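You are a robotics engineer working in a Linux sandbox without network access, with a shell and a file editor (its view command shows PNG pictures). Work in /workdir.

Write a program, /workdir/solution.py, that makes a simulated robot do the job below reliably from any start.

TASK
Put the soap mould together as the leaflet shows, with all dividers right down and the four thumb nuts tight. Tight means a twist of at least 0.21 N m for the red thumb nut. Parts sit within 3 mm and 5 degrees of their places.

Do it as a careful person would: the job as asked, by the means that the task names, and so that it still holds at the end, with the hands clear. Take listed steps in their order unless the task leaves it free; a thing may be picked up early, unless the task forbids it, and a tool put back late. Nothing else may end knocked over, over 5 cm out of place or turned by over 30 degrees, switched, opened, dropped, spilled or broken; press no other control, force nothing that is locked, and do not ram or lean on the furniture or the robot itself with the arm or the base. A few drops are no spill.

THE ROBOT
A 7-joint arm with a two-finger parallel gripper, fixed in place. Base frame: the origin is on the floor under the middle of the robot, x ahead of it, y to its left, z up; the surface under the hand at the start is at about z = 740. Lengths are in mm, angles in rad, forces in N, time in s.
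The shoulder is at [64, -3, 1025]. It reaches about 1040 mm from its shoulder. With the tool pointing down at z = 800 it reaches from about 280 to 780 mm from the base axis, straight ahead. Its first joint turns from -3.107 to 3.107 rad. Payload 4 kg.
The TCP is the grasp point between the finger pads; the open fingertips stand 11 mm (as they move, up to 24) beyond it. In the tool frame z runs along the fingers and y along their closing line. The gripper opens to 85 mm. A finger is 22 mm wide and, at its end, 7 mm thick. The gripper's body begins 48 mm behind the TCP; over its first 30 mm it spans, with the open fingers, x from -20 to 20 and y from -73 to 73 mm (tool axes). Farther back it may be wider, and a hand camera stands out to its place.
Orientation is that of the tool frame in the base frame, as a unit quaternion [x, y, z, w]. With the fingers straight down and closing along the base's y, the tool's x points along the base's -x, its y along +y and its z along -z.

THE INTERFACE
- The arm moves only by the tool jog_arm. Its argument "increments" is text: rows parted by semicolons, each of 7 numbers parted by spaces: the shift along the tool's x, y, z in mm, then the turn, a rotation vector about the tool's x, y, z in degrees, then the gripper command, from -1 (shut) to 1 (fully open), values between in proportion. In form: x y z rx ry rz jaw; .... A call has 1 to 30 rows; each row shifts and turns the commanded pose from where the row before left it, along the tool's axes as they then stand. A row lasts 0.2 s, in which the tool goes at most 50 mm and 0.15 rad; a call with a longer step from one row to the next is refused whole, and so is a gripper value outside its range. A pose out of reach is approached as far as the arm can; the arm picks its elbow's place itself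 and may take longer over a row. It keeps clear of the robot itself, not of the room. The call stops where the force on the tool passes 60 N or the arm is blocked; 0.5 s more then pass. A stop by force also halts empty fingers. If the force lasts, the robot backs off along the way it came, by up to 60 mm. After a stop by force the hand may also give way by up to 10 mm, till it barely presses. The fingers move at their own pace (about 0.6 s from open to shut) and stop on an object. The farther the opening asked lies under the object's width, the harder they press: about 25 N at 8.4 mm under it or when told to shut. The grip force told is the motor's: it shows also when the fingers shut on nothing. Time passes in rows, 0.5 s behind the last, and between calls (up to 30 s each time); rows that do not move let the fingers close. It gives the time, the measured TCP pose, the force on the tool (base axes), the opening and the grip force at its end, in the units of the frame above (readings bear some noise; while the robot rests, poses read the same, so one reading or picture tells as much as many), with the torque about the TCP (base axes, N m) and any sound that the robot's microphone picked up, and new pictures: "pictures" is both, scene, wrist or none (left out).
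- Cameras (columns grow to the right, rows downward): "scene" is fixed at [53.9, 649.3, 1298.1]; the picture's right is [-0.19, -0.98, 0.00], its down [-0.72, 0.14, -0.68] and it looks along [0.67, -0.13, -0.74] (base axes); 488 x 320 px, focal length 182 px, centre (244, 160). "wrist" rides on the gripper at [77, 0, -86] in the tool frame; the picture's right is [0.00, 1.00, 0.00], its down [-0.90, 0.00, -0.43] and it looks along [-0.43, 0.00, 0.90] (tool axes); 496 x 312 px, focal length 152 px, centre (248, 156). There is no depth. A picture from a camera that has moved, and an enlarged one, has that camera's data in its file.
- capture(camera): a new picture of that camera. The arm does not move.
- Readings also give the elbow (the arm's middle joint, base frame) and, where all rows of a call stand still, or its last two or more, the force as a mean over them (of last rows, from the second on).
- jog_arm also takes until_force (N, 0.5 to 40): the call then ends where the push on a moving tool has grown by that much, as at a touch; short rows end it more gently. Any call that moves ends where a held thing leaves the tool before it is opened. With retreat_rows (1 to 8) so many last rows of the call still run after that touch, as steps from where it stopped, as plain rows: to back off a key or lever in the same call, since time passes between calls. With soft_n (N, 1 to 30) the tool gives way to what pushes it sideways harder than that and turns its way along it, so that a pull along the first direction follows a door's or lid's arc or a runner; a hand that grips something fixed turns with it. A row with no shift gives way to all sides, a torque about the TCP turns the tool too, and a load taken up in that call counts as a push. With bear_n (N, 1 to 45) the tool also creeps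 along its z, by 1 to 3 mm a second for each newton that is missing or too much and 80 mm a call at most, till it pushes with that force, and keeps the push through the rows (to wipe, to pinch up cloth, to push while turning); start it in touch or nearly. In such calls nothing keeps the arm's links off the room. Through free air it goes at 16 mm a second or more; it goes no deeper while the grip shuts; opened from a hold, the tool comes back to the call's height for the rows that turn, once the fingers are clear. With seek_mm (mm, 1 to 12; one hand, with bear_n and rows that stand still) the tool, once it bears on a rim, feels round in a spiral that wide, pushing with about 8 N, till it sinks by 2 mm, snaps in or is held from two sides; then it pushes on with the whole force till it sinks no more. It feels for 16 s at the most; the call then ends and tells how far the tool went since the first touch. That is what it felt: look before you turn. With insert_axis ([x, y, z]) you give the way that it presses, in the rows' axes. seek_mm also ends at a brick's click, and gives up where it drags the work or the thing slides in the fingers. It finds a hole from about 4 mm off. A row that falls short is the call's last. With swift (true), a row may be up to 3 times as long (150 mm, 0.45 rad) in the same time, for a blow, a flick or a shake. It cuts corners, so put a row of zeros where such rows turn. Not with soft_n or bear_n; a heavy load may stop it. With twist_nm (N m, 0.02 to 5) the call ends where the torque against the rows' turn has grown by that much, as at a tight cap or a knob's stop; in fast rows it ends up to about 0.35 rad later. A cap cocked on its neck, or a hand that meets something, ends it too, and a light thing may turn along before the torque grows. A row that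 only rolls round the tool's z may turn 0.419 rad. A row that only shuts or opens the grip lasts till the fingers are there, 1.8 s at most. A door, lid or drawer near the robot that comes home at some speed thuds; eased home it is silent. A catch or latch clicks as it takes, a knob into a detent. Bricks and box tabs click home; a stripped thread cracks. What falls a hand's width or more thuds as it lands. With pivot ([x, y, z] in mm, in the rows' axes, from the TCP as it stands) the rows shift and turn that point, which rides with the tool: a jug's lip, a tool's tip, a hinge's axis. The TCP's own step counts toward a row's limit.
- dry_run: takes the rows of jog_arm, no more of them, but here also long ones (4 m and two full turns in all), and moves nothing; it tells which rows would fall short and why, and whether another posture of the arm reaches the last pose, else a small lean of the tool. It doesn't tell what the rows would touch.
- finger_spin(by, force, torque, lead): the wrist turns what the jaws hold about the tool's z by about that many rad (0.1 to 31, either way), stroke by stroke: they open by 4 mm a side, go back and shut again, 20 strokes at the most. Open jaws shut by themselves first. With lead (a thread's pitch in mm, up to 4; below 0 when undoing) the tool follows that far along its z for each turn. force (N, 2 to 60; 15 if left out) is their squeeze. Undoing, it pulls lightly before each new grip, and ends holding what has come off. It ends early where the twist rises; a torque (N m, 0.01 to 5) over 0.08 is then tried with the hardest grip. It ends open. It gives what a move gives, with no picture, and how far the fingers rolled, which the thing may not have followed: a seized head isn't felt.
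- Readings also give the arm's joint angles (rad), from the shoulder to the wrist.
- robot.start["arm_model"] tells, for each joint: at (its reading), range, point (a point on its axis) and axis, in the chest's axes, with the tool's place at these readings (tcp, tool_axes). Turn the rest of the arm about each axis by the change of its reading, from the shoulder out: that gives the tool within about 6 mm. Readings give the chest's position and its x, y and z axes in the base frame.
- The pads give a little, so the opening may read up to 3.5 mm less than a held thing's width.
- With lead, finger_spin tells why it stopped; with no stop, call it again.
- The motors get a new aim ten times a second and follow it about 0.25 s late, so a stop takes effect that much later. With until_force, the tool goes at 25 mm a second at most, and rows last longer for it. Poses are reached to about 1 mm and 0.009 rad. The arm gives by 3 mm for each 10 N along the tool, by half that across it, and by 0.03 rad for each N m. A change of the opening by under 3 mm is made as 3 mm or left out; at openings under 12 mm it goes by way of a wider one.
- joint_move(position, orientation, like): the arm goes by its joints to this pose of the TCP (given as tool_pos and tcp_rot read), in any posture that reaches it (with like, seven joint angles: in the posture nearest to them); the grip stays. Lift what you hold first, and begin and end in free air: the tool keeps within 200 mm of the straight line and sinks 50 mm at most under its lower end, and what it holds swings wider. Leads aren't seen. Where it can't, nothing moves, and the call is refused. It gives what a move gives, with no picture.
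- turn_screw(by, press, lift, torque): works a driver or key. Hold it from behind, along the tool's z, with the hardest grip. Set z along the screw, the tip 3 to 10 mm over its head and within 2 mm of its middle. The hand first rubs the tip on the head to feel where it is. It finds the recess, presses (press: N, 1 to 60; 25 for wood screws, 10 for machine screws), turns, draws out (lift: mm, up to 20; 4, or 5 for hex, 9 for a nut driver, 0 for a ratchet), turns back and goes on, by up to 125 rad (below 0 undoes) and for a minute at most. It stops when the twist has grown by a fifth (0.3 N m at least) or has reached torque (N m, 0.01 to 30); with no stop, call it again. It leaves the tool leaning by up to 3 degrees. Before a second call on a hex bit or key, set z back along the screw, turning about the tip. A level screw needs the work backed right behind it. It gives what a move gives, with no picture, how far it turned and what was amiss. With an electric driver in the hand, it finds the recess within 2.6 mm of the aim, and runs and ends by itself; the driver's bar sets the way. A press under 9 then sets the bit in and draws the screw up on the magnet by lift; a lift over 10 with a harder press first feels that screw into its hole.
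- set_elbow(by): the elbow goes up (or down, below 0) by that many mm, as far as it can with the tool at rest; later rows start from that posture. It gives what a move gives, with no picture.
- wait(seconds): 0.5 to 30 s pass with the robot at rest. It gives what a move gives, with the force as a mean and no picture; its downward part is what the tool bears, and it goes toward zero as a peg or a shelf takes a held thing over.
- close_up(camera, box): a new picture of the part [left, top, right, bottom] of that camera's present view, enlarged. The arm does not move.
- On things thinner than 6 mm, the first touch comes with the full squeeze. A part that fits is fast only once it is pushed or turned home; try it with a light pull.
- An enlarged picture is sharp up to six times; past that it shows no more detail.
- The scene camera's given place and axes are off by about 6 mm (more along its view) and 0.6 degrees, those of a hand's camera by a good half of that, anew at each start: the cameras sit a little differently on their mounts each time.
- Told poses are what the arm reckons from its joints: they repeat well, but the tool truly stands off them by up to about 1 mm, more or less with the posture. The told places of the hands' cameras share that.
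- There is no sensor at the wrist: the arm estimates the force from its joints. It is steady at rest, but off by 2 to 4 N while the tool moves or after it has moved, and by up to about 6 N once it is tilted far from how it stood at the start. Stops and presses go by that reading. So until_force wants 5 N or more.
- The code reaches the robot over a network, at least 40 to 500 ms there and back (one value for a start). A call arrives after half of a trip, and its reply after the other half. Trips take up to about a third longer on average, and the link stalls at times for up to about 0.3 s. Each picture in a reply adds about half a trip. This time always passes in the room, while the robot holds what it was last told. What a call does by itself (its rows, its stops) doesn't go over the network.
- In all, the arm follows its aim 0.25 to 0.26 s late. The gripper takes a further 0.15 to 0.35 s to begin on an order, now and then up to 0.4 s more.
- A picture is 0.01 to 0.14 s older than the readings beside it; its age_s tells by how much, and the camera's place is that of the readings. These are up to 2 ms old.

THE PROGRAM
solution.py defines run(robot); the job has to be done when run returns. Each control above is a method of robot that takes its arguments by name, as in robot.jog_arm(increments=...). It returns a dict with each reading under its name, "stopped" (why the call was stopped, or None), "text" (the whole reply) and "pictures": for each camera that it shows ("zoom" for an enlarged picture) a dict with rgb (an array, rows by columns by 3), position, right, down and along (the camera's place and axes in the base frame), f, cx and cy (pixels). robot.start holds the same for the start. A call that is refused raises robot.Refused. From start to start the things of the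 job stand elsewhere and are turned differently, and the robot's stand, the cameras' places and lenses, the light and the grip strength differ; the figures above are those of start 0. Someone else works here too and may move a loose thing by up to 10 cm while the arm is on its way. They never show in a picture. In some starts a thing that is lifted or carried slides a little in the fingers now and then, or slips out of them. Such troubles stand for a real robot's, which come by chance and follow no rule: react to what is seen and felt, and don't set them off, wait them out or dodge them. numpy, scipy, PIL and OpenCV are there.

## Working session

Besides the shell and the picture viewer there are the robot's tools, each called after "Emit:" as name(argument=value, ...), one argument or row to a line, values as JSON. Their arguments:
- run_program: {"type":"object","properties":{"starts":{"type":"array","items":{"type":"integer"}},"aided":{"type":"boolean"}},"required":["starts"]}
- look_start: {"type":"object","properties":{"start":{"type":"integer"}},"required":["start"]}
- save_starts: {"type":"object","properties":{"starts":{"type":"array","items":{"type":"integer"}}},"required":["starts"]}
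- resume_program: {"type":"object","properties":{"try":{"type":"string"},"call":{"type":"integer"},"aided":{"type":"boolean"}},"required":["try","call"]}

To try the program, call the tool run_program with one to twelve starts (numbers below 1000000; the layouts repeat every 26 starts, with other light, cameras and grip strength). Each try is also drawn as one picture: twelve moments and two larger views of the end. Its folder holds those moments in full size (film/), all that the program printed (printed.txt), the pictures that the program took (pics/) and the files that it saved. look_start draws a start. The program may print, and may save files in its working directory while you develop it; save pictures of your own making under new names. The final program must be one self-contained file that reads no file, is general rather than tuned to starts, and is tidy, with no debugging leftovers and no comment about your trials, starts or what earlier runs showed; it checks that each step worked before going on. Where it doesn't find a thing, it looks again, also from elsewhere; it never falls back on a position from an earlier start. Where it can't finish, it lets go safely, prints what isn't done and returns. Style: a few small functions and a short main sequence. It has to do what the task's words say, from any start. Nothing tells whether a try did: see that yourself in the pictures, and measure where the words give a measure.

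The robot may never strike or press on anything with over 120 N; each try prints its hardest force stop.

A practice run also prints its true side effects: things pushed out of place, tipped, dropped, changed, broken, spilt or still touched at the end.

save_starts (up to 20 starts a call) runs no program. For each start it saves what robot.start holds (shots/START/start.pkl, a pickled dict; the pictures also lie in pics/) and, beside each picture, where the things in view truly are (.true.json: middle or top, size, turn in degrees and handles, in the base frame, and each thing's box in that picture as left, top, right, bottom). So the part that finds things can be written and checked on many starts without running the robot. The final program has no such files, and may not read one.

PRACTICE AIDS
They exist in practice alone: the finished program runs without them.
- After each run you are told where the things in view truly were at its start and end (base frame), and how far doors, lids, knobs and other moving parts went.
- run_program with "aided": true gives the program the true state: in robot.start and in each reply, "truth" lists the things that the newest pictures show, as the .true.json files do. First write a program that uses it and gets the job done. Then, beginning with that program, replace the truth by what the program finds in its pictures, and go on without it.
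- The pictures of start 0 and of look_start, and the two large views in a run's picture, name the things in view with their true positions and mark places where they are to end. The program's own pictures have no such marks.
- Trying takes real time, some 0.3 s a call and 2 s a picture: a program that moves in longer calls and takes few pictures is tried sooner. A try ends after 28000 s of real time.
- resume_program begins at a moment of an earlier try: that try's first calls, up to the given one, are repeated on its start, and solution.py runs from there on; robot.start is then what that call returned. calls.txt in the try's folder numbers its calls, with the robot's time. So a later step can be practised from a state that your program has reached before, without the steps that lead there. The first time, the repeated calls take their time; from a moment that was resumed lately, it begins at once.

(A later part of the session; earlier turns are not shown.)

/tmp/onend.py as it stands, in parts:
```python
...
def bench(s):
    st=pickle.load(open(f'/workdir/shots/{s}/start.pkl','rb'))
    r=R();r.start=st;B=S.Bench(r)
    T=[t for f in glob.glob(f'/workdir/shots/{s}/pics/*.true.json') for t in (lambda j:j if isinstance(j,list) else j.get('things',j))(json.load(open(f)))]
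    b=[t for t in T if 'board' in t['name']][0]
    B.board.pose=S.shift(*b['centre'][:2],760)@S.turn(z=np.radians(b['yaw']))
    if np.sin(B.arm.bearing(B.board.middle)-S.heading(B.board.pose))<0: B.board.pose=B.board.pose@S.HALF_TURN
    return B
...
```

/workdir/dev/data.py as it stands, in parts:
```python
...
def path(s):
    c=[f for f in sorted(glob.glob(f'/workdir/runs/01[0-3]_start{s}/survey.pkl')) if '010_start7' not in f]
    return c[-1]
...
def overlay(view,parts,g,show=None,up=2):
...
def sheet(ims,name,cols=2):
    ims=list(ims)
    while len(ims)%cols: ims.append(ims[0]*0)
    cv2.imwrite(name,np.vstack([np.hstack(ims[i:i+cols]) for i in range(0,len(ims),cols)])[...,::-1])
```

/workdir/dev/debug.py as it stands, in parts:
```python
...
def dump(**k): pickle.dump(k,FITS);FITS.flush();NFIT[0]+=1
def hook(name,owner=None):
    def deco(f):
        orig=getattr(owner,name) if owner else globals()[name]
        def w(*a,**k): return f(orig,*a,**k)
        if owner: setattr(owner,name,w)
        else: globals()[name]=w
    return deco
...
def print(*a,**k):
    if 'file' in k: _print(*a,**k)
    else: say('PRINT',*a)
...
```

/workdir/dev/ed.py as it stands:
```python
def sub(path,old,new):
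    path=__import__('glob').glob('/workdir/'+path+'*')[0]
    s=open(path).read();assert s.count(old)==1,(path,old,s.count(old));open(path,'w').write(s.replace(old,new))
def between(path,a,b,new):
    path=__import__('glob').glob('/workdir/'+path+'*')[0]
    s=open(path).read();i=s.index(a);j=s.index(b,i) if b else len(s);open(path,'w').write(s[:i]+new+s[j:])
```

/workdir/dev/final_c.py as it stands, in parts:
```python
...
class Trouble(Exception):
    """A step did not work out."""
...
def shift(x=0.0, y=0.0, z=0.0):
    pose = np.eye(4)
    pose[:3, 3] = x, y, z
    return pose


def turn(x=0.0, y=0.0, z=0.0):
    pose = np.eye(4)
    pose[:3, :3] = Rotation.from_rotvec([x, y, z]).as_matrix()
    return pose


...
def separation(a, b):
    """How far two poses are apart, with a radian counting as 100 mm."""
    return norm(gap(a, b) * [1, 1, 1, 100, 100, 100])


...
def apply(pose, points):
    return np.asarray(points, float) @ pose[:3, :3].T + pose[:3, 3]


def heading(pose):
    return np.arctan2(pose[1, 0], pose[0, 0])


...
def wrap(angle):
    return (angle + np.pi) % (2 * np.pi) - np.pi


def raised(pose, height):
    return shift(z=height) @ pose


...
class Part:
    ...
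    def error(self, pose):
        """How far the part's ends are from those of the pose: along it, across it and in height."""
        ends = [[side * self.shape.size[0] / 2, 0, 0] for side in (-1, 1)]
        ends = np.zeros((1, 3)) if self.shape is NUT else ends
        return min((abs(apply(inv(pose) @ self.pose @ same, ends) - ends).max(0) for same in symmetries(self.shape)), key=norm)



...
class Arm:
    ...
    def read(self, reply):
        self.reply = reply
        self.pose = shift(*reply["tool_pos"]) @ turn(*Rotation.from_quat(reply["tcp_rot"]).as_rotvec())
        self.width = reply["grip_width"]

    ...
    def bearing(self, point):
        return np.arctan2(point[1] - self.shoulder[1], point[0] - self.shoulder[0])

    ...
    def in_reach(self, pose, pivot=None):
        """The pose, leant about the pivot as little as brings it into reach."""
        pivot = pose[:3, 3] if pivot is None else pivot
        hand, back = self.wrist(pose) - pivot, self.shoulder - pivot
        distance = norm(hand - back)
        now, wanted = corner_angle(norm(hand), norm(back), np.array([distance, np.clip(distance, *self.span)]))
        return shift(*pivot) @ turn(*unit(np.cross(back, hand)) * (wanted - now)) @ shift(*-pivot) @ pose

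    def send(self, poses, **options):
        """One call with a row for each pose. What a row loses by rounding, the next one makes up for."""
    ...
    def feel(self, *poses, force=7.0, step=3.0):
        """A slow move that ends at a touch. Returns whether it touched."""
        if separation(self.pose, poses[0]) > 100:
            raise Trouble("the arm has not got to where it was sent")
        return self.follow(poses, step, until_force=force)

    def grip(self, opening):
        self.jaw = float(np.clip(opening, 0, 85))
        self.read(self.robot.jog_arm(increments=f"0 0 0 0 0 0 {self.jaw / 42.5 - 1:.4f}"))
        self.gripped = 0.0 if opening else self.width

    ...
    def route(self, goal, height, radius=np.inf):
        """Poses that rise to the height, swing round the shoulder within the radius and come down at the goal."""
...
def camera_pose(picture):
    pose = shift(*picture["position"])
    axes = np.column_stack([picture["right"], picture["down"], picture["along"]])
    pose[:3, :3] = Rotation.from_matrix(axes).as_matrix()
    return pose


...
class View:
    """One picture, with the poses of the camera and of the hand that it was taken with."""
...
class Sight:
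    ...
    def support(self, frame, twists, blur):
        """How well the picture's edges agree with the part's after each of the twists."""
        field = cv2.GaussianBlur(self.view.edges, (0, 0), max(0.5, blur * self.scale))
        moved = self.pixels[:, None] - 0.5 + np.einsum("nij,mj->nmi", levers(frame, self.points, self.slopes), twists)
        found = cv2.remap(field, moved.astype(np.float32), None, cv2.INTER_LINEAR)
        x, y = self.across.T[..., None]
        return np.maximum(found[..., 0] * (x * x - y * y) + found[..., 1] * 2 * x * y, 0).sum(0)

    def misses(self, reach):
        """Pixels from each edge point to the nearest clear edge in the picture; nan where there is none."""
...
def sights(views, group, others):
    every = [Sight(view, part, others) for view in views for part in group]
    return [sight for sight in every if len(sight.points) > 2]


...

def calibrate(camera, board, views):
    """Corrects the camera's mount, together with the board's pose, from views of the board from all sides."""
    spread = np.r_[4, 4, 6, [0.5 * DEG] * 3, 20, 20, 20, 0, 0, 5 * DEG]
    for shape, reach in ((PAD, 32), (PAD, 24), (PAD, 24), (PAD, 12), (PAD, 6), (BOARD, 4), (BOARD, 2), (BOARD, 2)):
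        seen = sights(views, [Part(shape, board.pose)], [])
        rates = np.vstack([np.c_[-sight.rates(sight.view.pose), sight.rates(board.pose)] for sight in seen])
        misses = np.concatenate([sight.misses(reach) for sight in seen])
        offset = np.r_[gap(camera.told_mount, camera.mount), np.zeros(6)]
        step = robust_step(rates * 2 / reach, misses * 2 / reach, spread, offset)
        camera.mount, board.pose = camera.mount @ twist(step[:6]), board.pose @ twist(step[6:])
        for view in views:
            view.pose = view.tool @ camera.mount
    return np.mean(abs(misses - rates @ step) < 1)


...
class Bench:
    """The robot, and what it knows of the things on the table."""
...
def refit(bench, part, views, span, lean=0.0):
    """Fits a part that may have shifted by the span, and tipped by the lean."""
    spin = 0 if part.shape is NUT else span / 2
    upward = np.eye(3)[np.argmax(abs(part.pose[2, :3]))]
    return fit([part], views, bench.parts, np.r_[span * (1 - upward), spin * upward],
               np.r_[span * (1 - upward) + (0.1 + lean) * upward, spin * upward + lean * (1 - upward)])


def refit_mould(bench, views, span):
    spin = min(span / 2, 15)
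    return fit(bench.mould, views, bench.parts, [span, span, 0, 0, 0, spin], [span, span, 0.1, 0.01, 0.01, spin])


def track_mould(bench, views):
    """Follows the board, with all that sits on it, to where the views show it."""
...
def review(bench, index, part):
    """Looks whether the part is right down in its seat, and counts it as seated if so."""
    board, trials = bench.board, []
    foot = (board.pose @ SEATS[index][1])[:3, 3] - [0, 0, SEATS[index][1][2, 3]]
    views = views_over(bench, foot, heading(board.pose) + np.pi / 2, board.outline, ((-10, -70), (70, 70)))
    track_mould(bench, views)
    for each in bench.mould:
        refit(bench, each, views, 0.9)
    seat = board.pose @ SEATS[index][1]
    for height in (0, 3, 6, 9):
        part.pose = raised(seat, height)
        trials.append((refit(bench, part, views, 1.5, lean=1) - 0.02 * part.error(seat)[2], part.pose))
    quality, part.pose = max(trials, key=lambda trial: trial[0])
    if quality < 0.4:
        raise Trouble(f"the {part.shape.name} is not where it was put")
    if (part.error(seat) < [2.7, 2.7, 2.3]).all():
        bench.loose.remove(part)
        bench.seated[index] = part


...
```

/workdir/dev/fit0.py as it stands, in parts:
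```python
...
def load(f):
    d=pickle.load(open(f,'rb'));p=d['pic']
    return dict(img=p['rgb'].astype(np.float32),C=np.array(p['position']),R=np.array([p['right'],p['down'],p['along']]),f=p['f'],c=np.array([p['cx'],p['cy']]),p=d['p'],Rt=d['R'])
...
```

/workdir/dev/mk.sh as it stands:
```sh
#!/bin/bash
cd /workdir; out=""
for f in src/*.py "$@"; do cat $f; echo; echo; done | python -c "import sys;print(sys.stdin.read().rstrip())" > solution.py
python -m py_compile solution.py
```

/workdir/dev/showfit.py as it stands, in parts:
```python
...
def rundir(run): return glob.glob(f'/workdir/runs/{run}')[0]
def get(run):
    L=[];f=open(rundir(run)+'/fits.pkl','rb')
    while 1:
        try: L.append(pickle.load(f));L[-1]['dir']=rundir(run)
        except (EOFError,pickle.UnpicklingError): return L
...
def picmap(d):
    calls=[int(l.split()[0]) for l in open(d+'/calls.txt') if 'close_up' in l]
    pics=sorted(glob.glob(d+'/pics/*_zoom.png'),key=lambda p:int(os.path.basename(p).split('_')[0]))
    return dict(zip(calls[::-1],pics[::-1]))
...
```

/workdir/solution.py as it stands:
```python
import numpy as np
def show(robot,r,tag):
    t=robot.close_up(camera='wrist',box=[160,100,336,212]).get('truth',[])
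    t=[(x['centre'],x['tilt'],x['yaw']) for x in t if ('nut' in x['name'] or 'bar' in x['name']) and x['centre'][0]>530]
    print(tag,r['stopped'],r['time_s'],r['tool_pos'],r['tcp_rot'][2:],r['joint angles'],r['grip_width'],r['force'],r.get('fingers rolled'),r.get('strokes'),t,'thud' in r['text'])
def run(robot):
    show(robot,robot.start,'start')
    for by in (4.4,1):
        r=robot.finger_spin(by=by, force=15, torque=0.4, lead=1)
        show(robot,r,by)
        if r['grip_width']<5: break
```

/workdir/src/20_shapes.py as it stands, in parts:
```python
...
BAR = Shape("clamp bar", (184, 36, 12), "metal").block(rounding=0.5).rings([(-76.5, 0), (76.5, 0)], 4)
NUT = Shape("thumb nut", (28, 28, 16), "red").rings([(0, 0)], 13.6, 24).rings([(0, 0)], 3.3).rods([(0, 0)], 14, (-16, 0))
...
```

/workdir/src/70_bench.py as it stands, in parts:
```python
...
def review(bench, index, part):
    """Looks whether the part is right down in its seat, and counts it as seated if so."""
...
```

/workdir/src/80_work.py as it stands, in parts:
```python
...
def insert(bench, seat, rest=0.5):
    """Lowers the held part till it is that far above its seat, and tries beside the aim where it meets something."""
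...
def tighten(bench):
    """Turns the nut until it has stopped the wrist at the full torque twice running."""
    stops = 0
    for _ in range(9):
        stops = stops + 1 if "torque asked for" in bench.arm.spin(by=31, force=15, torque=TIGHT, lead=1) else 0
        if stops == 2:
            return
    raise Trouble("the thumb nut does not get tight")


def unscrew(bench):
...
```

```bash
cd /workdir && cat dev/showfit.py; sed -n '1,62p' runs/060_start236/calls.txt | awk '{printf "%s:%s ", $1,substr($4,1,2)}'; cat runs/060_start236/pics/526_zoom.json
```

```text
from data import *
exec(src('1','2','3','4','5','6','7','8'))
SH={s.name:s for s in(BOARD,LONG_WALL,SHORT_WALL,WHITE,BLUE,BAR,NUT,HOLDER)}
def rundir(run): return glob.glob(f'/workdir/runs/{run}')[0]
def get(run):
    L=[];f=open(rundir(run)+'/fits.pkl','rb')
    while 1:
        try: L.append(pickle.load(f));L[-1]['dir']=rundir(run)
        except (EOFError,pickle.UnpicklingError): return L
import functools,os
@functools.cache
def picmap(d):
    calls=[int(l.split()[0]) for l in open(d+'/calls.txt') if 'close_up' in l]
    pics=sorted(glob.glob(d+'/pics/*_zoom.png'),key=lambda p:int(os.path.basename(p).split('_')[0]))
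    return dict(zip(calls[::-1],pics[::-1]))
def views(f):
    V=[]
    for x in f['views']:
        v=View.__new__(View);v.__dict__.update(x);v.image=cv2.imread(picmap(f['dir'])[x['call']])[...,::-1].copy();V.append(v)
    return V
def parts(L): return [Part(SH[n],p) for n,p in L]
if __name__=='__main__':
    up=int(sys.argv[1]);ims=[]
    for a in sys.argv[2:]:
        if '_' in a: L=get(a);continue
        f=L[int(a.rstrip('b'))];V=views(f)
        if f['kind']=='hold':
            p=Part(SH[f['shape']],V[0].tool@f['h0' if 'b' in a else 'h1']);ims+=[np.vstack([overlay(v,[p],globals(),[p],up)[:,130*up:366*up] for v in V])]
        else:
            p=Part(SH[f['shape']],f['p0' if 'b' in a else 'p1']);O=parts(f['others'])
            ims+=[overlay(v,O+[p],globals(),[p],up) for v in V if len(Sight(v,p,O).points)>2]
    sheet(ims,'/workdir/v1.png',min(len(ims),8 if f['kind']=='hold' else 4//up if up>1 else 3))
1:jo 2:jo 3:jo 4:jo 5:cl 6:jo 7:cl 8:jo 9:cl 10:cl 11:jo 12:cl 13:jo 14:cl 15:jo 16:cl 17:jo 18:cl 19:cl 20:jo 21:jo 22:cl 23:cl 24:cl 25:cl 26:jo 27:cl 28:cl 29:cl 30:cl 31:jo 32:cl 33:cl 34:cl 35:cl 36:jo 37:cl 38:cl 39:cl 40:cl 41:jo 42:cl 43:cl 44:cl 45:cl 46:jo 47:cl 48:cl 49:cl 50:cl 51:jo 52:cl 53:cl 54:cl 55:cl 56:jo 57:jo 58:cl 59:cl 60:jo 61:jo 62:jo {"position": [546.0, 455.8, 1025.9], "right": [0.7102, -0.704, 0.0006], "down": [-0.636, -0.6412, 0.4293], "along": [-0.3018, -0.3053, -0.9032], "f": 429.5, "cx": 394.0, "cy": 272.2, "age_s": 0.127}
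```

```bash
cd /workdir && cat > dev/rv.py <<'E'
from showfit import *
import json,types
np.set_printoptions(suppress=True,precision=2,linewidth=200)
run='060_start236';st=pickle.load(open('/workdir/shots/236/start.pkl','rb'))
pose=shift(*st['tool_pos'])@turn(*Rotation.from_quat(st['tcp_rot']).as_rotvec())
cam=types.SimpleNamespace();cam.told_mount=cam.mount=inv(pose)@camera_pose(st['pictures']['wrist'])
def V(c,w):
    p=picmap(rundir(run))[c];d=json.load(open(p[:-4]+'.json'));d['rgb']=cv2.imread(p)[...,::-1].copy()
    return View(d,camera_pose(d)@inv(cam.told_mount),cam.mount,w)
board=Part(BOARD,shift(462,432,760)@turn(z=-45*DEG))
print(calibrate(cam,board,[V(c,85) for c in (9,10,12,14,16,18,19)]))
b=Bench.__new__(Bench);b.board=board;b.holders=[];part=Part(BAR,board.pose@SEATS[8][1]);b.loose=[part];b.seated={i:Part(s,board.pose@p) for i,(s,p) in enumerate(SEATS[:8])}
views=[V(c,46) for c in (478,479,480,481,483,484,485,486)]
track_mould(b,views)
for e in b.mould: refit(b,e,views,.9)
seat=board.pose@SEATS[8][1]
for h in (0,3,6,9,12):
  for l,r in {(h,h),(h,0),(0,h)}:
    part.pose=raised(seat,(l+r)/2)@turn(y=(l-r)/184)
    q=refit(b,part,views,1.5,lean=1);print(l,r,round(q,2),round(q-.02*part.error(seat)[2],2),part.error(seat),gap(seat,part.pose)/ROW_UNITS)
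E
cd dev && python rv.py
```

```text
0.9476861167002012
0 0 0.6 0.56 [1.49 1.69 1.95] [ 1.48  0.73  1.19 -0.33  0.47 -0.6 ]
0 3 0.55 0.5 [1.22 1.78 2.59] [ 1.21  0.45  2.38 -0.59 -0.12 -0.83]
3 3 0.39 0.31 [1.31 1.75 3.95] [ 1.3   0.33  3.1  -0.11  0.53 -0.88]
3 0 0.53 0.45 [1.55 1.82 4.02] [ 1.52  0.71  2.    0.62  1.26 -0.7 ]
6 6 0.56 0.37 [1.57 1.38 9.29] [-1.06 -0.63  6.1  -1.06  2.12 -0.31]
0 6 0.43 0.33 [0.88 1.88 5.16] [ 0.85  0.18  3.47 -0.32 -1.05 -1.07]
6 0 0.53 0.36 [1.05 0.56 8.36] [-0.98 -0.17  4.68 -0.73  2.29 -0.23]
9 0 0.64 0.41 [ 0.82  0.76 11.52] [-0.65 -0.57  5.93 -0.99  3.48  0.15]
0 9 0.63 0.47 [1.45 2.07 7.78] [-1.36  0.    4.16 -0.47 -2.25 -1.3 ]
9 9 0.55 0.45 [0.3  1.28 4.81] [-0.08  0.16  8.75 -0.91  0.97  0.79]
0 12 0.56 0.36 [0.77 2.74 9.88] [ 0.65 -0.46  5.8  -0.58 -2.53 -1.43]
12 0 0.68 0.45 [ 0.83  0.77 11.65] [-0.66 -0.57  5.97 -0.98  3.54  0.15]
12 12 0.51 0.47 [0.44 1.88 2.03] [-0.24  0.85 11.36 -1.21  0.85  0.81]
```

```bash
cd /workdir/dev && python - <<'E'
s=open('rv.py').read()
s=s[:s.index('for h in (0,3')]+'''
def match(part,views,others):
    seen=sights(views,[part],others)
    return sum(s.support(part.pose,np.zeros((1,6)),0)[0] for s in seen)/(sum(len(s.points) for s in seen)+2)
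def inl(part,views,others):
    seen=sights(views,[part],others);m=np.concatenate([s.misses(1.5) for s in seen]);return np.mean(abs(m)<1),len(m)
if __name__=='__main__':
 ims=[]
 for h in (0,3,6,9,12):
  for l,r in {(h,h),(h,0),(0,h)}:
    part.pose=raised(seat,(l+r)/2)@turn(y=(l-r)/184)
    q=refit(b,part,views,1.5,lean=1);print(l,r,round(q,2),round(match(part,views,b.parts),2),np.round(inl(part,views,b.parts),2),part.error(seat))
    if (l,r) in((0,0),(12,0)): ims+=[overlay(v,b.parts,globals(),[part],1) for v in (views[2],views[6],views[7])]
 sheet(ims,'/workdir/v1.png',3)
'''
open('rv.py','w').write(s)
E
python rv.py
```

```text
0.9476861167002012
0 0 0.6 0.58 [  0.64 151.  ] [1.49 1.69 1.95]
0 3 0.55 0.61 [  0.58 149.  ] [1.22 1.78 2.59]
3 3 0.39 0.64 [  0.65 147.  ] [1.31 1.75 3.95]
3 0 0.53 0.6 [  0.62 151.  ] [1.55 1.82 4.02]
6 6 0.56 0.72 [  0.79 133.  ] [1.57 1.38 9.29]
0 6 0.43 0.62 [  0.59 150.  ] [0.88 1.88 5.16]
6 0 0.53 0.7 [  0.75 134.  ] [1.05 0.56 8.36]
9 0 0.64 0.82 [  0.93 136.  ] [ 0.82  0.76 11.52]
0 9 0.63 0.6 [  0.62 144.  ] [1.45 2.07 7.78]
9 9 0.55 0.55 [  0.57 138.  ] [0.3  1.28 4.81]
0 12 0.56 0.58 [  0.59 145.  ] [0.77 2.74 9.88]
12 0 0.68 0.82 [  0.93 136.  ] [ 0.83  0.77 11.65]
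12 12 0.51 0.49 [  0.54 138.  ] [0.44 1.88 2.03]
```

View /workdir/v1.png

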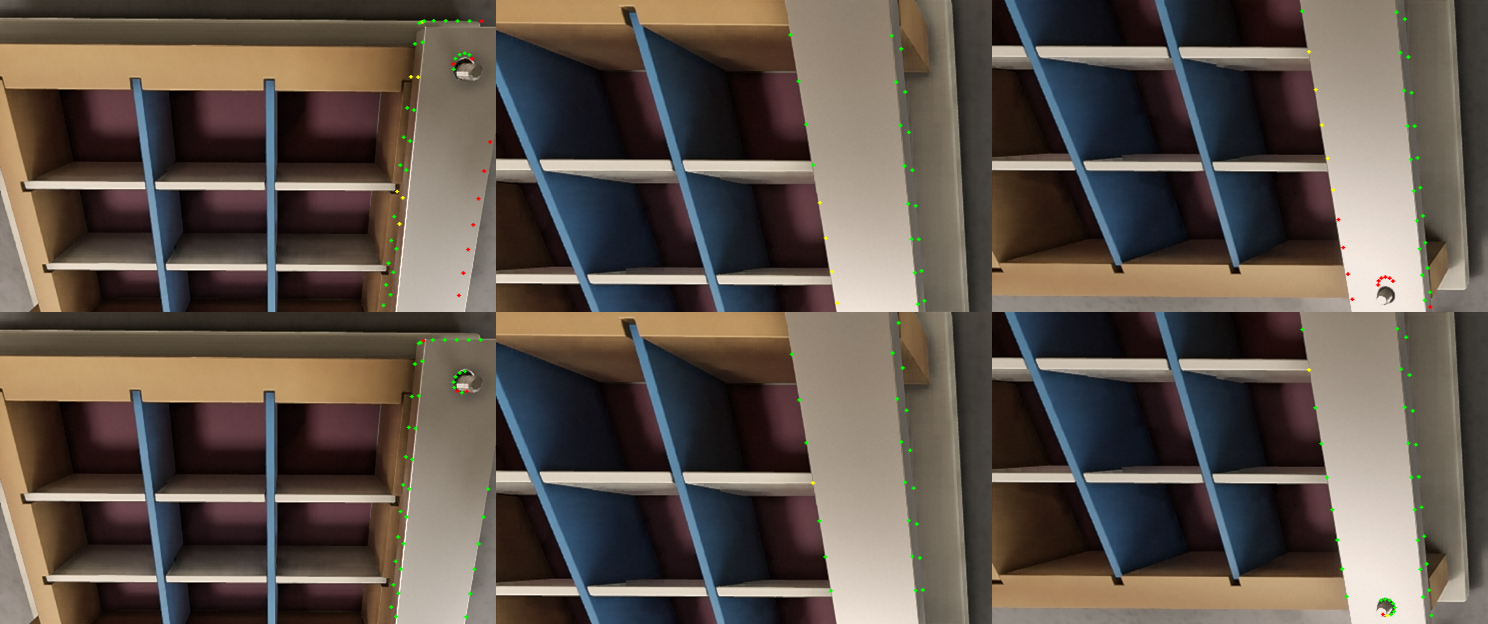

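Emit:
save_starts(
  starts=[232,233,234,235,237,238,239,240,241,242,243],
)

```text
shots/232: start.pkl, pics/000_scene.true.json, pics/000_wrist.true.json
shots/233: start.pkl, pics/000_scene.true.json, pics/000_wrist.true.json
shots/234: start.pkl, pics/000_scene.true.json, pics/000_wrist.true.json
shots/235: start.pkl, pics/000_scene.true.json, pics/000_wrist.true.json
shots/237: start.pkl, pics/000_scene.true.json, pics/000_wrist.true.json
shots/238: start.pkl, pics/000_scene.true.json, pics/000_wrist.true.json
shots/239: start.pkl, pics/000_scene.true.json, pics/000_wrist.true.json
shots/240: start.pkl, pics/000_scene.true.json, pics/000_wrist.true.json
shots/241: start.pkl, pics/000_scene.true.json, pics/000_wrist.true.json
shots/242: start.pkl, pics/000_scene.true.json, pics/000_wrist.true.json
shots/243: start.pkl, pics/000_scene.true.json, pics/000_wrist.true.json
```

```bash
cd /workdir && cat > dev/rv2.py <<'E'
from showfit import *
import json,types
np.set_printoptions(suppress=True,precision=2,linewidth=200)
BO={232:(527,297,-38),233:(538,-121,-85),234:(452,327,-44),235:(485,324,-51),236:(462,432,-45),237:(498,341,-41),238:(531,-180,-94),239:(576,335,-39),240:(526,-85,-85),241:(576,317,-50),242:(504,295,-46),243:(458,480,-45)}
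def reviews(n):
    run=f'060_start{n}';st=pickle.load(open(f'/workdir/shots/{n}/start.pkl','rb'))
    b=Bench(types.SimpleNamespace(start=st));cam=b.camera;pm=picmap(rundir(run))
    def V(c,w,img=True):
        p=pm[c];d=json.load(open(p[:-4]+'.json'));d['rgb']=cv2.imread(p)[...,::-1].copy() if img else 0
        return View(d,camera_pose(d)@inv(cam.told_mount),cam.mount,w)
    G=[]
    for c in sorted(pm):
        if G and G[-1][-1]==c-1: G[-1].append(c)
        else: G.append([c])
    b.board.pose=shift(*BO[n][:2],760)@turn(z=BO[n][2]*DEG)
    f0=min(V(g[0],0,0).focal for g in G[:3]);C=[g for g in G[:10] if V(g[0],0,0).focal>1.5*f0][:5]
    q=calibrate(cam,b.board,[V(c,85) for g in C for c in g])
    if q<.85: print('CAL',n,q)
    last=0
    for g,h in zip(G,G[1:]):
        T=[V(x[0],0,0).tool for x in(g,h)]
        for i in range(last,min(last+3,14)):
            foot=(b.board.pose@SEATS[i][1])[:3,3]-[0,0,SEATS[i][1][2,3]]
            E=[b.arm.in_reach(shift(*foot)@turn(z=heading(b.board.pose)+np.pi/2)@shift(a-70,s,180)@DOWN,foot) for a,s in((-10,-70),(70,70))]
            if min(max(separation(t,e) for t,e in zip(T,EE)) for EE in(E,E[::-1]))<(30 if i==0 else 12):
                last=i;shape=SEATS[i][0];part=Part(shape,b.board.pose@SEATS[i][1]);b.loose=[part]
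                b.seated={k:b.seated.get(k) or Part(s,b.board.pose@p) for k,(s,p) in enumerate(SEATS[:i])}
                yield b,i,part,[V(c,min(shape.size[1]+10,85) if shape is not NUT else 42) for c in g+h],g+h
                break
def inl(part,views,others):
    m=np.concatenate([[np.nan]]+[s.misses(1.5) for s in sights(views,[part],others)]);return np.mean(abs(m)<1)
if __name__=='__main__':
  out=[]
  for n in map(int,sys.argv[1:]):
    for b,i,part,views,calls in reviews(n):
        try: track_mould(b,views)
        except Trouble: print(n,i,'NO BOARD',calls,refit_mould(b,views,3));continue
        for e in b.mould: refit(b,e,views,.9)
        seat=b.board.pose@SEATS[i][1];T=[]
        for h in (0,3,6,9,12):
          for l,r in sorted({(h,h),(h,0),(0,h)}):
            part.pose=raised(seat,(l+r)/2)@turn(y=(l-r)/part.shape.size[0]*(part.shape is not NUT))
            q=refit(b,part,views,1.5,lean=1)
            T.append((l,r,q,inl(part,views,b.parts),*part.error(seat),gap(seat,part.pose)[2]))
        out.append((n,i,calls,np.array(T)))
  pickle.dump(out,open(f'/workdir/dev/rv_{sys.argv[1]}.pkl','wb'))
E
python - <<'E'
import sys;sys.path.insert(0,'/workdir/dev')
from ed import *
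sub('src/20',"""        ends = [[side * self.shape.size[0] / 2, 0, 0] for side in (-1, 1)]
        ends = np.zeros((1, 3)) if self.shape is NUT else ends
""","""        ends = self.shape.size / 2 * [[side * (self.shape is not NUT), 0, -1] for side in (-1, 1)]
""")
E
cd dev; export OMP_NUM_THREADS=1; (python rv2.py 232 233 234 235 236 237 & python rv2.py 238 239 240 241 242 243; wait)
```

```text
238 0 NO BOARD [97, 98, 99, 100, 102, 103] 0.4426229508196721
239 0 NO BOARD [98, 99, 100, 101, 103, 104] 0.12389380530973451
Still running in the background as job /tmp/bash_jobs.1000/04dd990199b4 (pid 5657).
```

```bash
cd /workdir/dev; cat /tmp/bash_jobs.1000/04dd990199b4/stdout; cat > rv3.py <<'E'
import pickle,numpy as np,collections
np.set_printoptions(suppress=True,precision=2,linewidth=200)
O=pickle.load(open('rv_232.pkl','rb'))+pickle.load(open('rv_238.pkl','rb'));print(len(O))
S=collections.defaultdict(list)
for n,i,calls,T in O:
    ok=(T[:,4:7]<[2.7,2.7,2.3]).all(1)
    g=T[ok][T[ok][:,3].argmax()] if ok.any() else np.zeros(8);w=T[~ok][T[~ok][:,3].argmax()]
    S[min(i//2,5)].append((g[2],g[3],g[3]-w[3],g[6]))
    if g[3]-w[3]<.06 or g[2]<.5 or g[3]<.65 or g[6]>1.8: print(n,i,calls[0],'good',g,'bad',w)
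for k,v in S.items(): print(k,len(v),np.min(v,0),np.mean(v,0),np.max(v,0))
E
python rv3.py
```

```text
238 0 NO BOARD [97, 98, 99, 100, 102, 103] 0.4426229508196721
239 0 NO BOARD [98, 99, 100, 101, 103, 104] 0.12389380530973451
142
232 8 473 good [ 0.    0.    0.84  0.94  0.18  0.79  0.42 -0.27] bad [6.   0.   0.8  0.88 0.32 1.73 2.63 1.19]
233 8 470 good [0.   3.   0.69 0.89 0.7  0.51 0.66 0.47] bad [3.   3.   0.8  0.87 1.52 0.65 3.09 2.18]
234 0 95 good [0.   0.   0.84 0.91 0.18 0.77 0.42 0.39] bad [ 0.   12.    0.69  0.86  0.16  0.81  2.35  1.09]
236 8 478 good [0.   0.   0.54 0.56 0.49 1.92 1.34 0.52] bad [ 9.    0.    0.76  0.94  0.45  1.14 11.37  5.82]
243 0 98 good [3.   0.   0.2  0.39 0.66 0.43 1.94 1.68] bad [0.   6.   0.22 0.38 0.77 1.46 5.57 2.6 ]
0 21 [0.2  0.39 0.01 0.09] [0.87 0.92 0.21 0.49] [0.98 0.99 0.44 1.94]
1 20 [0.88 0.91 0.16 0.06] [0.93 0.96 0.25 0.33] [0.96 0.98 0.35 1.02]
2 20 [0.69 0.89 0.07 0.03] [0.86 0.94 0.23 0.41] [0.96 0.99 0.32 1.18]
3 20 [0.72 0.9  0.15 0.14] [0.82 0.95 0.24 0.38] [0.93 0.97 0.29 0.87]
4 21 [ 0.54  0.56 -0.38  0.01] [0.73 0.91 0.16 0.42] [0.85 0.97 0.32 1.34]
5 40 [0.71 0.75 0.12 0.02] [0.8  0.85 0.33 0.35] [0.88 0.91 0.68 1.14]
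```

```bash
cd /workdir/dev; cat > rv4.py <<'E'
from rv2 import *
for b,i,part,views,calls in reviews(238):
    p=b.board.pose
    for s in (3,8): print(refit_mould(b,views,s),gap(p,b.board.pose)/ROW_UNITS)
    part.pose=b.board.pose@SEATS[0][1]
    sheet([overlay(v,b.parts,globals(),[b.board],1) for v in views],'/workdir/v1.png',3);break
E
python rv4.py
```

```text
0.4426229508196721 [-0.11 -0.29  0.05 -0.    0.    0.02]
0.4426229508196721 [-0.12 -0.3   0.08 -0.    0.    0.02]
```

View /workdir/v1.png

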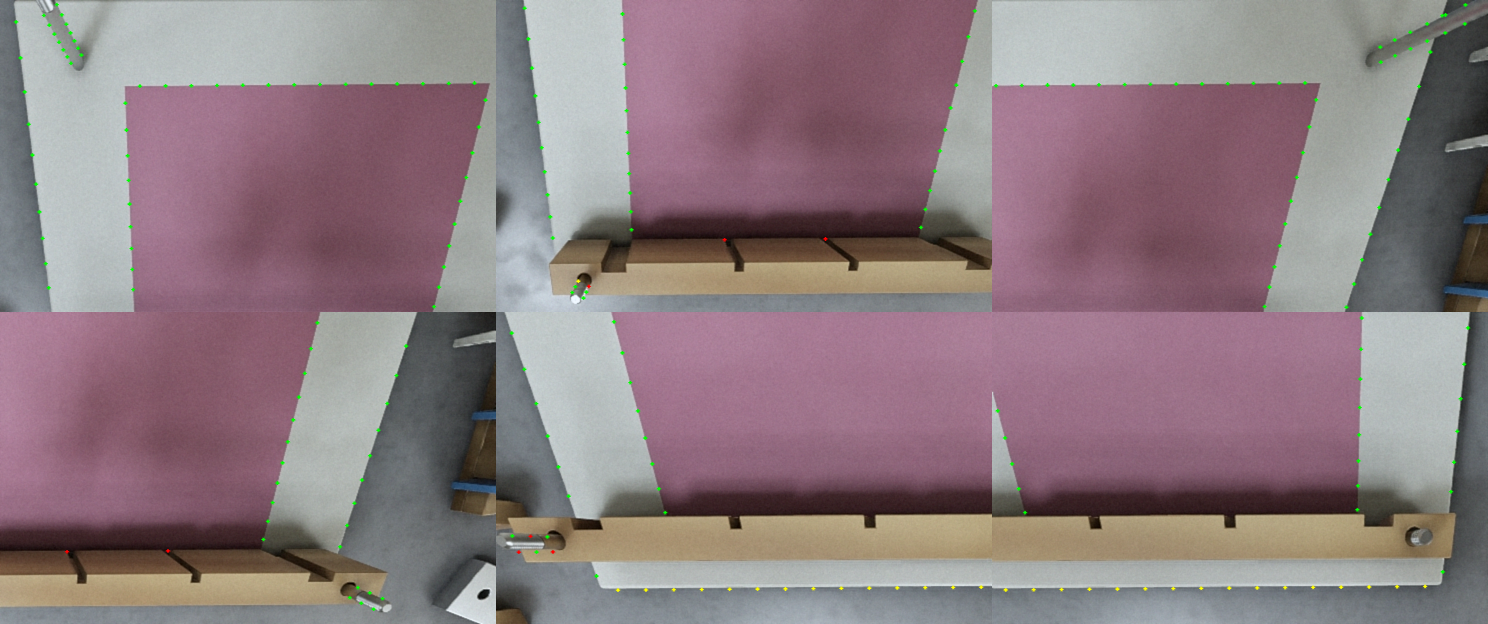

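```bash
cd /workdir && python - <<'E'
import sys;sys.path.insert(0,'dev')
from ed import *
sub('src/70',"""    for height in (0, 3, 6, 9):
        part.pose = raised(seat, height)
        trials.append((refit(bench, part, views, 1.5, lean=1) - 0.02 * part.error(seat)[2], part.pose))
    quality, part.pose = max(trials, key=lambda trial: trial[0])
    if quality < 0.4:
""","""    tips = [0] if part.shape is NUT else [0, -1, 1]
    for height, tip in [(0, 0), *itertools.product((3, 6, 9, 12), tips)]:  # level, or with either end up
        part.pose = raised(seat, height / (1 + abs(tip))) @ turn(y=tip * height / part.shape.size[0])
        refit(bench, part, views, 1.5, lean=1)
        trials.append((edge_share(part, views, bench.parts) - 0.02 * min(part.error(seat)[2], 4), part.pose))
    quality, part.pose = max(trials, key=lambda trial: trial[0])
    if quality < 0.55:
""")
sub('src/50',"""def calibrate(""",'''def edge_share(part, views, others):
    """The share of the part's edges that the views show where its pose has them."""
    misses = np.concatenate([[np.nan]] + [sight.misses(1.5) for sight in sights(views, [part], others)])
    return np.mean(abs(misses) < 1)


def calibrate(''')
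sub('src/80',"""        if stops == 2:
            return
""","""        if stops == 2:
            return
        if bench.arm.width < NUT.size[0] - 4:
            raise Trouble("the thumb nut has come off its post")
""")
E
cat > dev/probe_tight.py <<'E'
def run(robot):
    arm=Arm(robot)
    def nuts(): return [t for t in robot.capture(camera='wrist')['truth'] if 'nut' in t['name']]
    def near(p): return min(nuts(),key=lambda t:norm(np.array(t['centre'])-p))
    board=[t for t in robot.capture(camera='wrist')['truth'] if 'board' in t['name']][0]
    B=shift(*board['centre'][:2],830)@turn(z=board['yaw']*DEG)
    for post in POSTS:
        p=apply(B,[*post,0]);arm.grip(40)
        tool=lambda:shift(*p)@turn(z=arm.bearing(p)+np.pi/2)@shift(z=20.5)@DOWN
        arm.go(*arm.route(arm.in_reach(raised(tool(),40)),920))
        t=near(p);p=np.array(t['centre']);arm.feel(tool());arm.grip(0);out=[t['centre'],t['yaw']]
        for tw in (0.22,0.3):
            h=heading(arm.pose)
            arm.send([arm.aim@turn(z=1.0*DEG*(i+1)) for i in range(25)],twist_nm=tw)
            out+=[(bool(arm.reply['stopped']),round(wrap(heading(arm.pose)-h)/DEG),arm.reply['ft_torque'][2],near(p)['yaw'])]
            arm.grip(36);arm.grip(0)
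        arm.grip(40);arm.go(arm.in_reach(arm.aim@shift(z=-45)));print(out)
E
dev/mk.sh dev/probe_tight.py
```

```text
(no output)
```

Emit:
resume_program(
  try="060_start239",
  call=820,
  aided=true,
)

```text
start 239: the program ran to its end; ended at 2087 s after 61 calls; force stops 0; side effects: none; picture: runs/069_start239/film.png
truly, at the start (base frame, mm): soap mould board middle [576.0, 335.0, 788.0], turned -39.0 degrees; long mould wall middle [359.0, 637.0, 765.0], turned -35.0 degrees; short mould wall middle [308.0, 510.0, 765.0], turned -53.0 degrees; long mould wall middle [323.0, 577.0, 765.0], turned -49.0 degrees; short mould wall middle [283.0, 467.0, 765.0], turned -45.0 degrees; white divider middle [794.0, 161.0, 772.0], turned -27.0 degrees; blue divider middle [760.0, 94.0, 772.0], turned -27.0 degrees; clamp bar middle [214.0, 461.0, 746.0], turned -50.0 degrees; white divider middle [811.0, 195.0, 772.0], turned -27.0 degrees; blue divider middle [777.0, 128.0, 772.0], turned -27.0 degrees; clamp bar middle [680.0, -14.0, 746.0], turned -175.0 degrees; red thumb nut middle [346.0, 325.0, 748.0], turned -129.0 degrees; red thumb nut middle [483.0, 203.0, 748.0], turned 133.0 degrees; red thumb nut middle [406.0, 253.0, 748.0], turned 66.0 degrees; red thumb nut middle [451.0, 151.0, 748.0], turned 171.0 degrees
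truly, at the end (base frame, mm): soap mould board middle [558.0, 325.0, 788.0], turned -39.0 degrees; long mould wall middle [509.0, 265.0, 785.0], turned 141.0 degrees; short mould wall middle [483.0, 386.0, 785.0], turned 51.0 degrees; long mould wall middle [606.0, 384.0, 785.0], turned -39.0 degrees; short mould wall middle [633.0, 265.0, 785.0], turned -129.0 degrees; white divider middle [572.0, 342.0, 784.0], turned 141.0 degrees; blue divider middle [581.0, 306.0, 784.0], turned 51.0 degrees; clamp bar middle [472.0, 396.0, 816.0], turned 51.0 degrees; white divider middle [543.0, 307.0, 784.0], turned 141.0 degrees; blue divider middle [534.0, 344.0, 784.0], turned 51.0 degrees; clamp bar middle [646.0, 254.0, 816.0], turned -129.0 degrees; red thumb nut middle [520.0, 455.0, 830.0], turned -9.0 degrees; red thumb nut middle [693.0, 313.0, 830.0], turned 165.0 degrees; red thumb nut middle [423.0, 336.0, 830.0], turned 100.0 degrees; red thumb nut middle [597.0, 195.0, 830.0], turned -169.0 degrees; soap mould leaflet middle [732.0, 515.0, 873.0], turned -48.0 degrees
[[423.0, 336.0, 830.0], 100.0, (True, -2, -0.29, 100.0), (True, -11, 0.02, 100.0)]
[[520.0, 455.0, 830.0], -9.0, (True, 0, -0.25, -9.0), (True, 0, -0.21, -9.0)]
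[[597.0, 195.0, 830.0], -168.0, (True, 0, -0.04, -168.0), (True, 0, -0.28, -169.0)]
[[693.0, 313.0, 830.0], 165.0, (True, -1, -0.34, 165.0), (True, -3, 0.03, 165.0)]
```

```bash
cd /workdir && sed -n '/^def review/,$p' src/70_bench.py && sed -n '/^def tighten/,/^def unscrew/p' src/80_work.py && grep -n -A4 "def error" src/20_shapes.py && cd dev && cat > mkstate.py <<'E'
from rv2 import *
for b,i,part,views,calls in reviews(236):
    if i==8:
        track_mould(b,views)
        st=dict(b.arm.robot.start);st['pictures']=dict(wrist=st['pictures']['wrist'])
        pl=lambda P:[(p.shape.name,p.pose) for p in P]
        loose=[part,Part(BAR,shift(78,534,752)@turn(z=-34*DEG))]+[Part(NUT,shift(x,y,756)) for x,y in((292,353),(445,251),(371,298),(406,136))]
        pickle.dump(dict(index=8,board=b.board.pose,holders=[],loose=pl(loose),seated={k:(p.shape.name,p.pose) for k,p in b.seated.items()},mount=b.camera.mount,jaw=46,start=st),open('/workdir/dev/hung.pkl','wb'));break
E
python mkstate.py && cd .. && cat > dev/opt.py <<'E'
RESUME='/workdir/dev/hung.pkl';LAST=9
@hook('fill_seat')
def _(o,bench,index):
    review(bench,8,bench.loose[0]);o(bench,index)
E
dev/mk.sh dev/debug.py dev/opt.py
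```

```text
def review(bench, index, part):
    """Looks whether the part is right down in its seat, and counts it as seated if so."""
    board, trials = bench.board, []
    foot = (board.pose @ SEATS[index][1])[:3, 3] - [0, 0, SEATS[index][1][2, 3]]
    views = views_over(bench, foot, heading(board.pose) + np.pi / 2, board.outline, ((-10, -70), (70, 70)))
    track_mould(bench, views)
    for each in bench.mould:
        refit(bench, each, views, 0.9)
    seat = board.pose @ SEATS[index][1]
    tips = [0] if part.shape is NUT else [0, -1, 1]
    for height, tip in [(0, 0), *itertools.product((3, 6, 9, 12), tips)]:  # level, or with either end up
        part.pose = raised(seat, height / (1 + abs(tip))) @ turn(y=tip * height / part.shape.size[0])
        refit(bench, part, views, 1.5, lean=1)
        trials.append((edge_share(part, views, bench.parts) - 0.02 * min(part.error(seat)[2], 4), part.pose))
    quality, part.pose = max(trials, key=lambda trial: trial[0])
    if quality < 0.55:
        raise Trouble(f"the {part.shape.name} is not where it was put")
    if (part.error(seat) < [2.7, 2.7, 2.3]).all():
        bench.loose.remove(part)
        bench.seated[index] = part
def tighten(bench):
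    """Turns the nut until it has stopped the wrist at the full torque twice running."""
    stops = 0
    for _ in range(9):
        stops = stops + 1 if "torque asked for" in bench.arm.spin(by=31, force=15, torque=TIGHT, lead=1) else 0
        if stops == 2:
            return
        if bench.arm.width < NUT.size[0] - 4:
            raise Trouble("the thumb nut has come off its post")
    raise Trouble("the thumb nut does not get tight")


def unscrew(bench):
148:    def error(self, pose):
149-        """How far the part's ends are from those of the pose: along it, across it and in height."""
150-        ends = self.shape.size / 2 * [[side * (self.shape is not NUT), 0, -1] for side in (-1, 1)]
151-        return min((abs(apply(inv(pose) @ self.pose @ same, ends) - ends).max(0) for same in symmetries(self.shape)), key=norm)
```

Emit:
resume_program(
  try="060_start236",
  call=476,
  aided=true,
)

```text
start 236: the program ran to its end; ended at 900 s after 63 calls; force stops 0; side effects: none; picture: runs/070_start236/film.png
truly, at the start (base frame, mm): soap mould board middle [462.0, 432.0, 788.0], turned -45.0 degrees; long mould wall middle [232.0, 774.0, 765.0], turned -35.0 degrees; short mould wall middle [194.0, 622.0, 765.0], turned -43.0 degrees; long mould wall middle [241.0, 656.0, 765.0], turned -50.0 degrees; short mould wall middle [145.0, 595.0, 765.0], turned -60.0 degrees; white divider middle [726.0, 276.0, 772.0], turned -64.0 degrees; blue divider middle [658.0, 243.0, 772.0], turned -64.0 degrees; clamp bar middle [78.0, 534.0, 746.0], turned -34.0 degrees; white divider middle [760.0, 293.0, 772.0], turned -64.0 degrees; blue divider middle [692.0, 259.0, 772.0], turned -64.0 degrees; clamp bar middle [570.0, 110.0,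 746.0], turned -79.0 degrees; red thumb nut middle [292.0, 353.0, 748.0], turned -166.0 degrees; red thumb nut middle [445.0, 251.0, 748.0], turned -139.0 degrees; red thumb nut middle [371.0, 298.0, 748.0], turned 43.0 degrees; red thumb nut middle [406.0, 136.0, 748.0], turned -89.0 degrees
truly, at the end (base frame, mm): soap mould board middle [462.0, 432.0, 788.0], turned -45.0 degrees; long mould wall middle [517.0, 486.0, 785.0], turned -45.0 degrees; short mould wall middle [395.0, 500.0, 785.0], turned 45.0 degrees; long mould wall middle [408.0, 378.0, 785.0], turned 135.0 degrees; short mould wall middle [531.0, 364.0, 785.0], turned -135.0 degrees; white divider middle [479.0, 449.0, 784.0], turned -45.0 degrees; blue divider middle [485.0, 411.0, 784.0], turned 45.0 degrees; clamp bar middle [78.0, 534.0, 746.0], turned -34.0 degrees; white divider middle [447.0, 417.0, 784.0], turned -45.0 degrees; blue divider middle [442.0, 454.0, 784.0], turned -135.0 degrees; clamp bar middle [542.0, 352.0, 816.0], turned -135.0 degrees; red thumb nut middle [292.0, 353.0, 748.0], turned -166.0 degrees; red thumb nut middle [445.0, 251.0, 748.0], turned -139.0 degrees; red thumb nut middle [371.0, 298.0, 748.0], turned 43.0 degrees; red thumb nut middle [406.0, 136.0, 748.0], turned -89.0 degrees
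[816] placed 8 clamp bar False [ 0.4 -0.5  5.8 -1.   3.5  0.5]
seated [0, 1, 2, 3, 4, 5, 6, 7, 8] sim 899.4 real 112
```

```bash
cd /workdir && dev/mk.sh && python -c "import solution" && cp solution.py dev/final_d.py && grep -c "truth\|open(\|pickle" solution.py; wc -l solution.py; df -h /workdir | tail -1
```

```text
0
1460 solution.py
/dev/vda        252G  5.8G   76G   8% /
```

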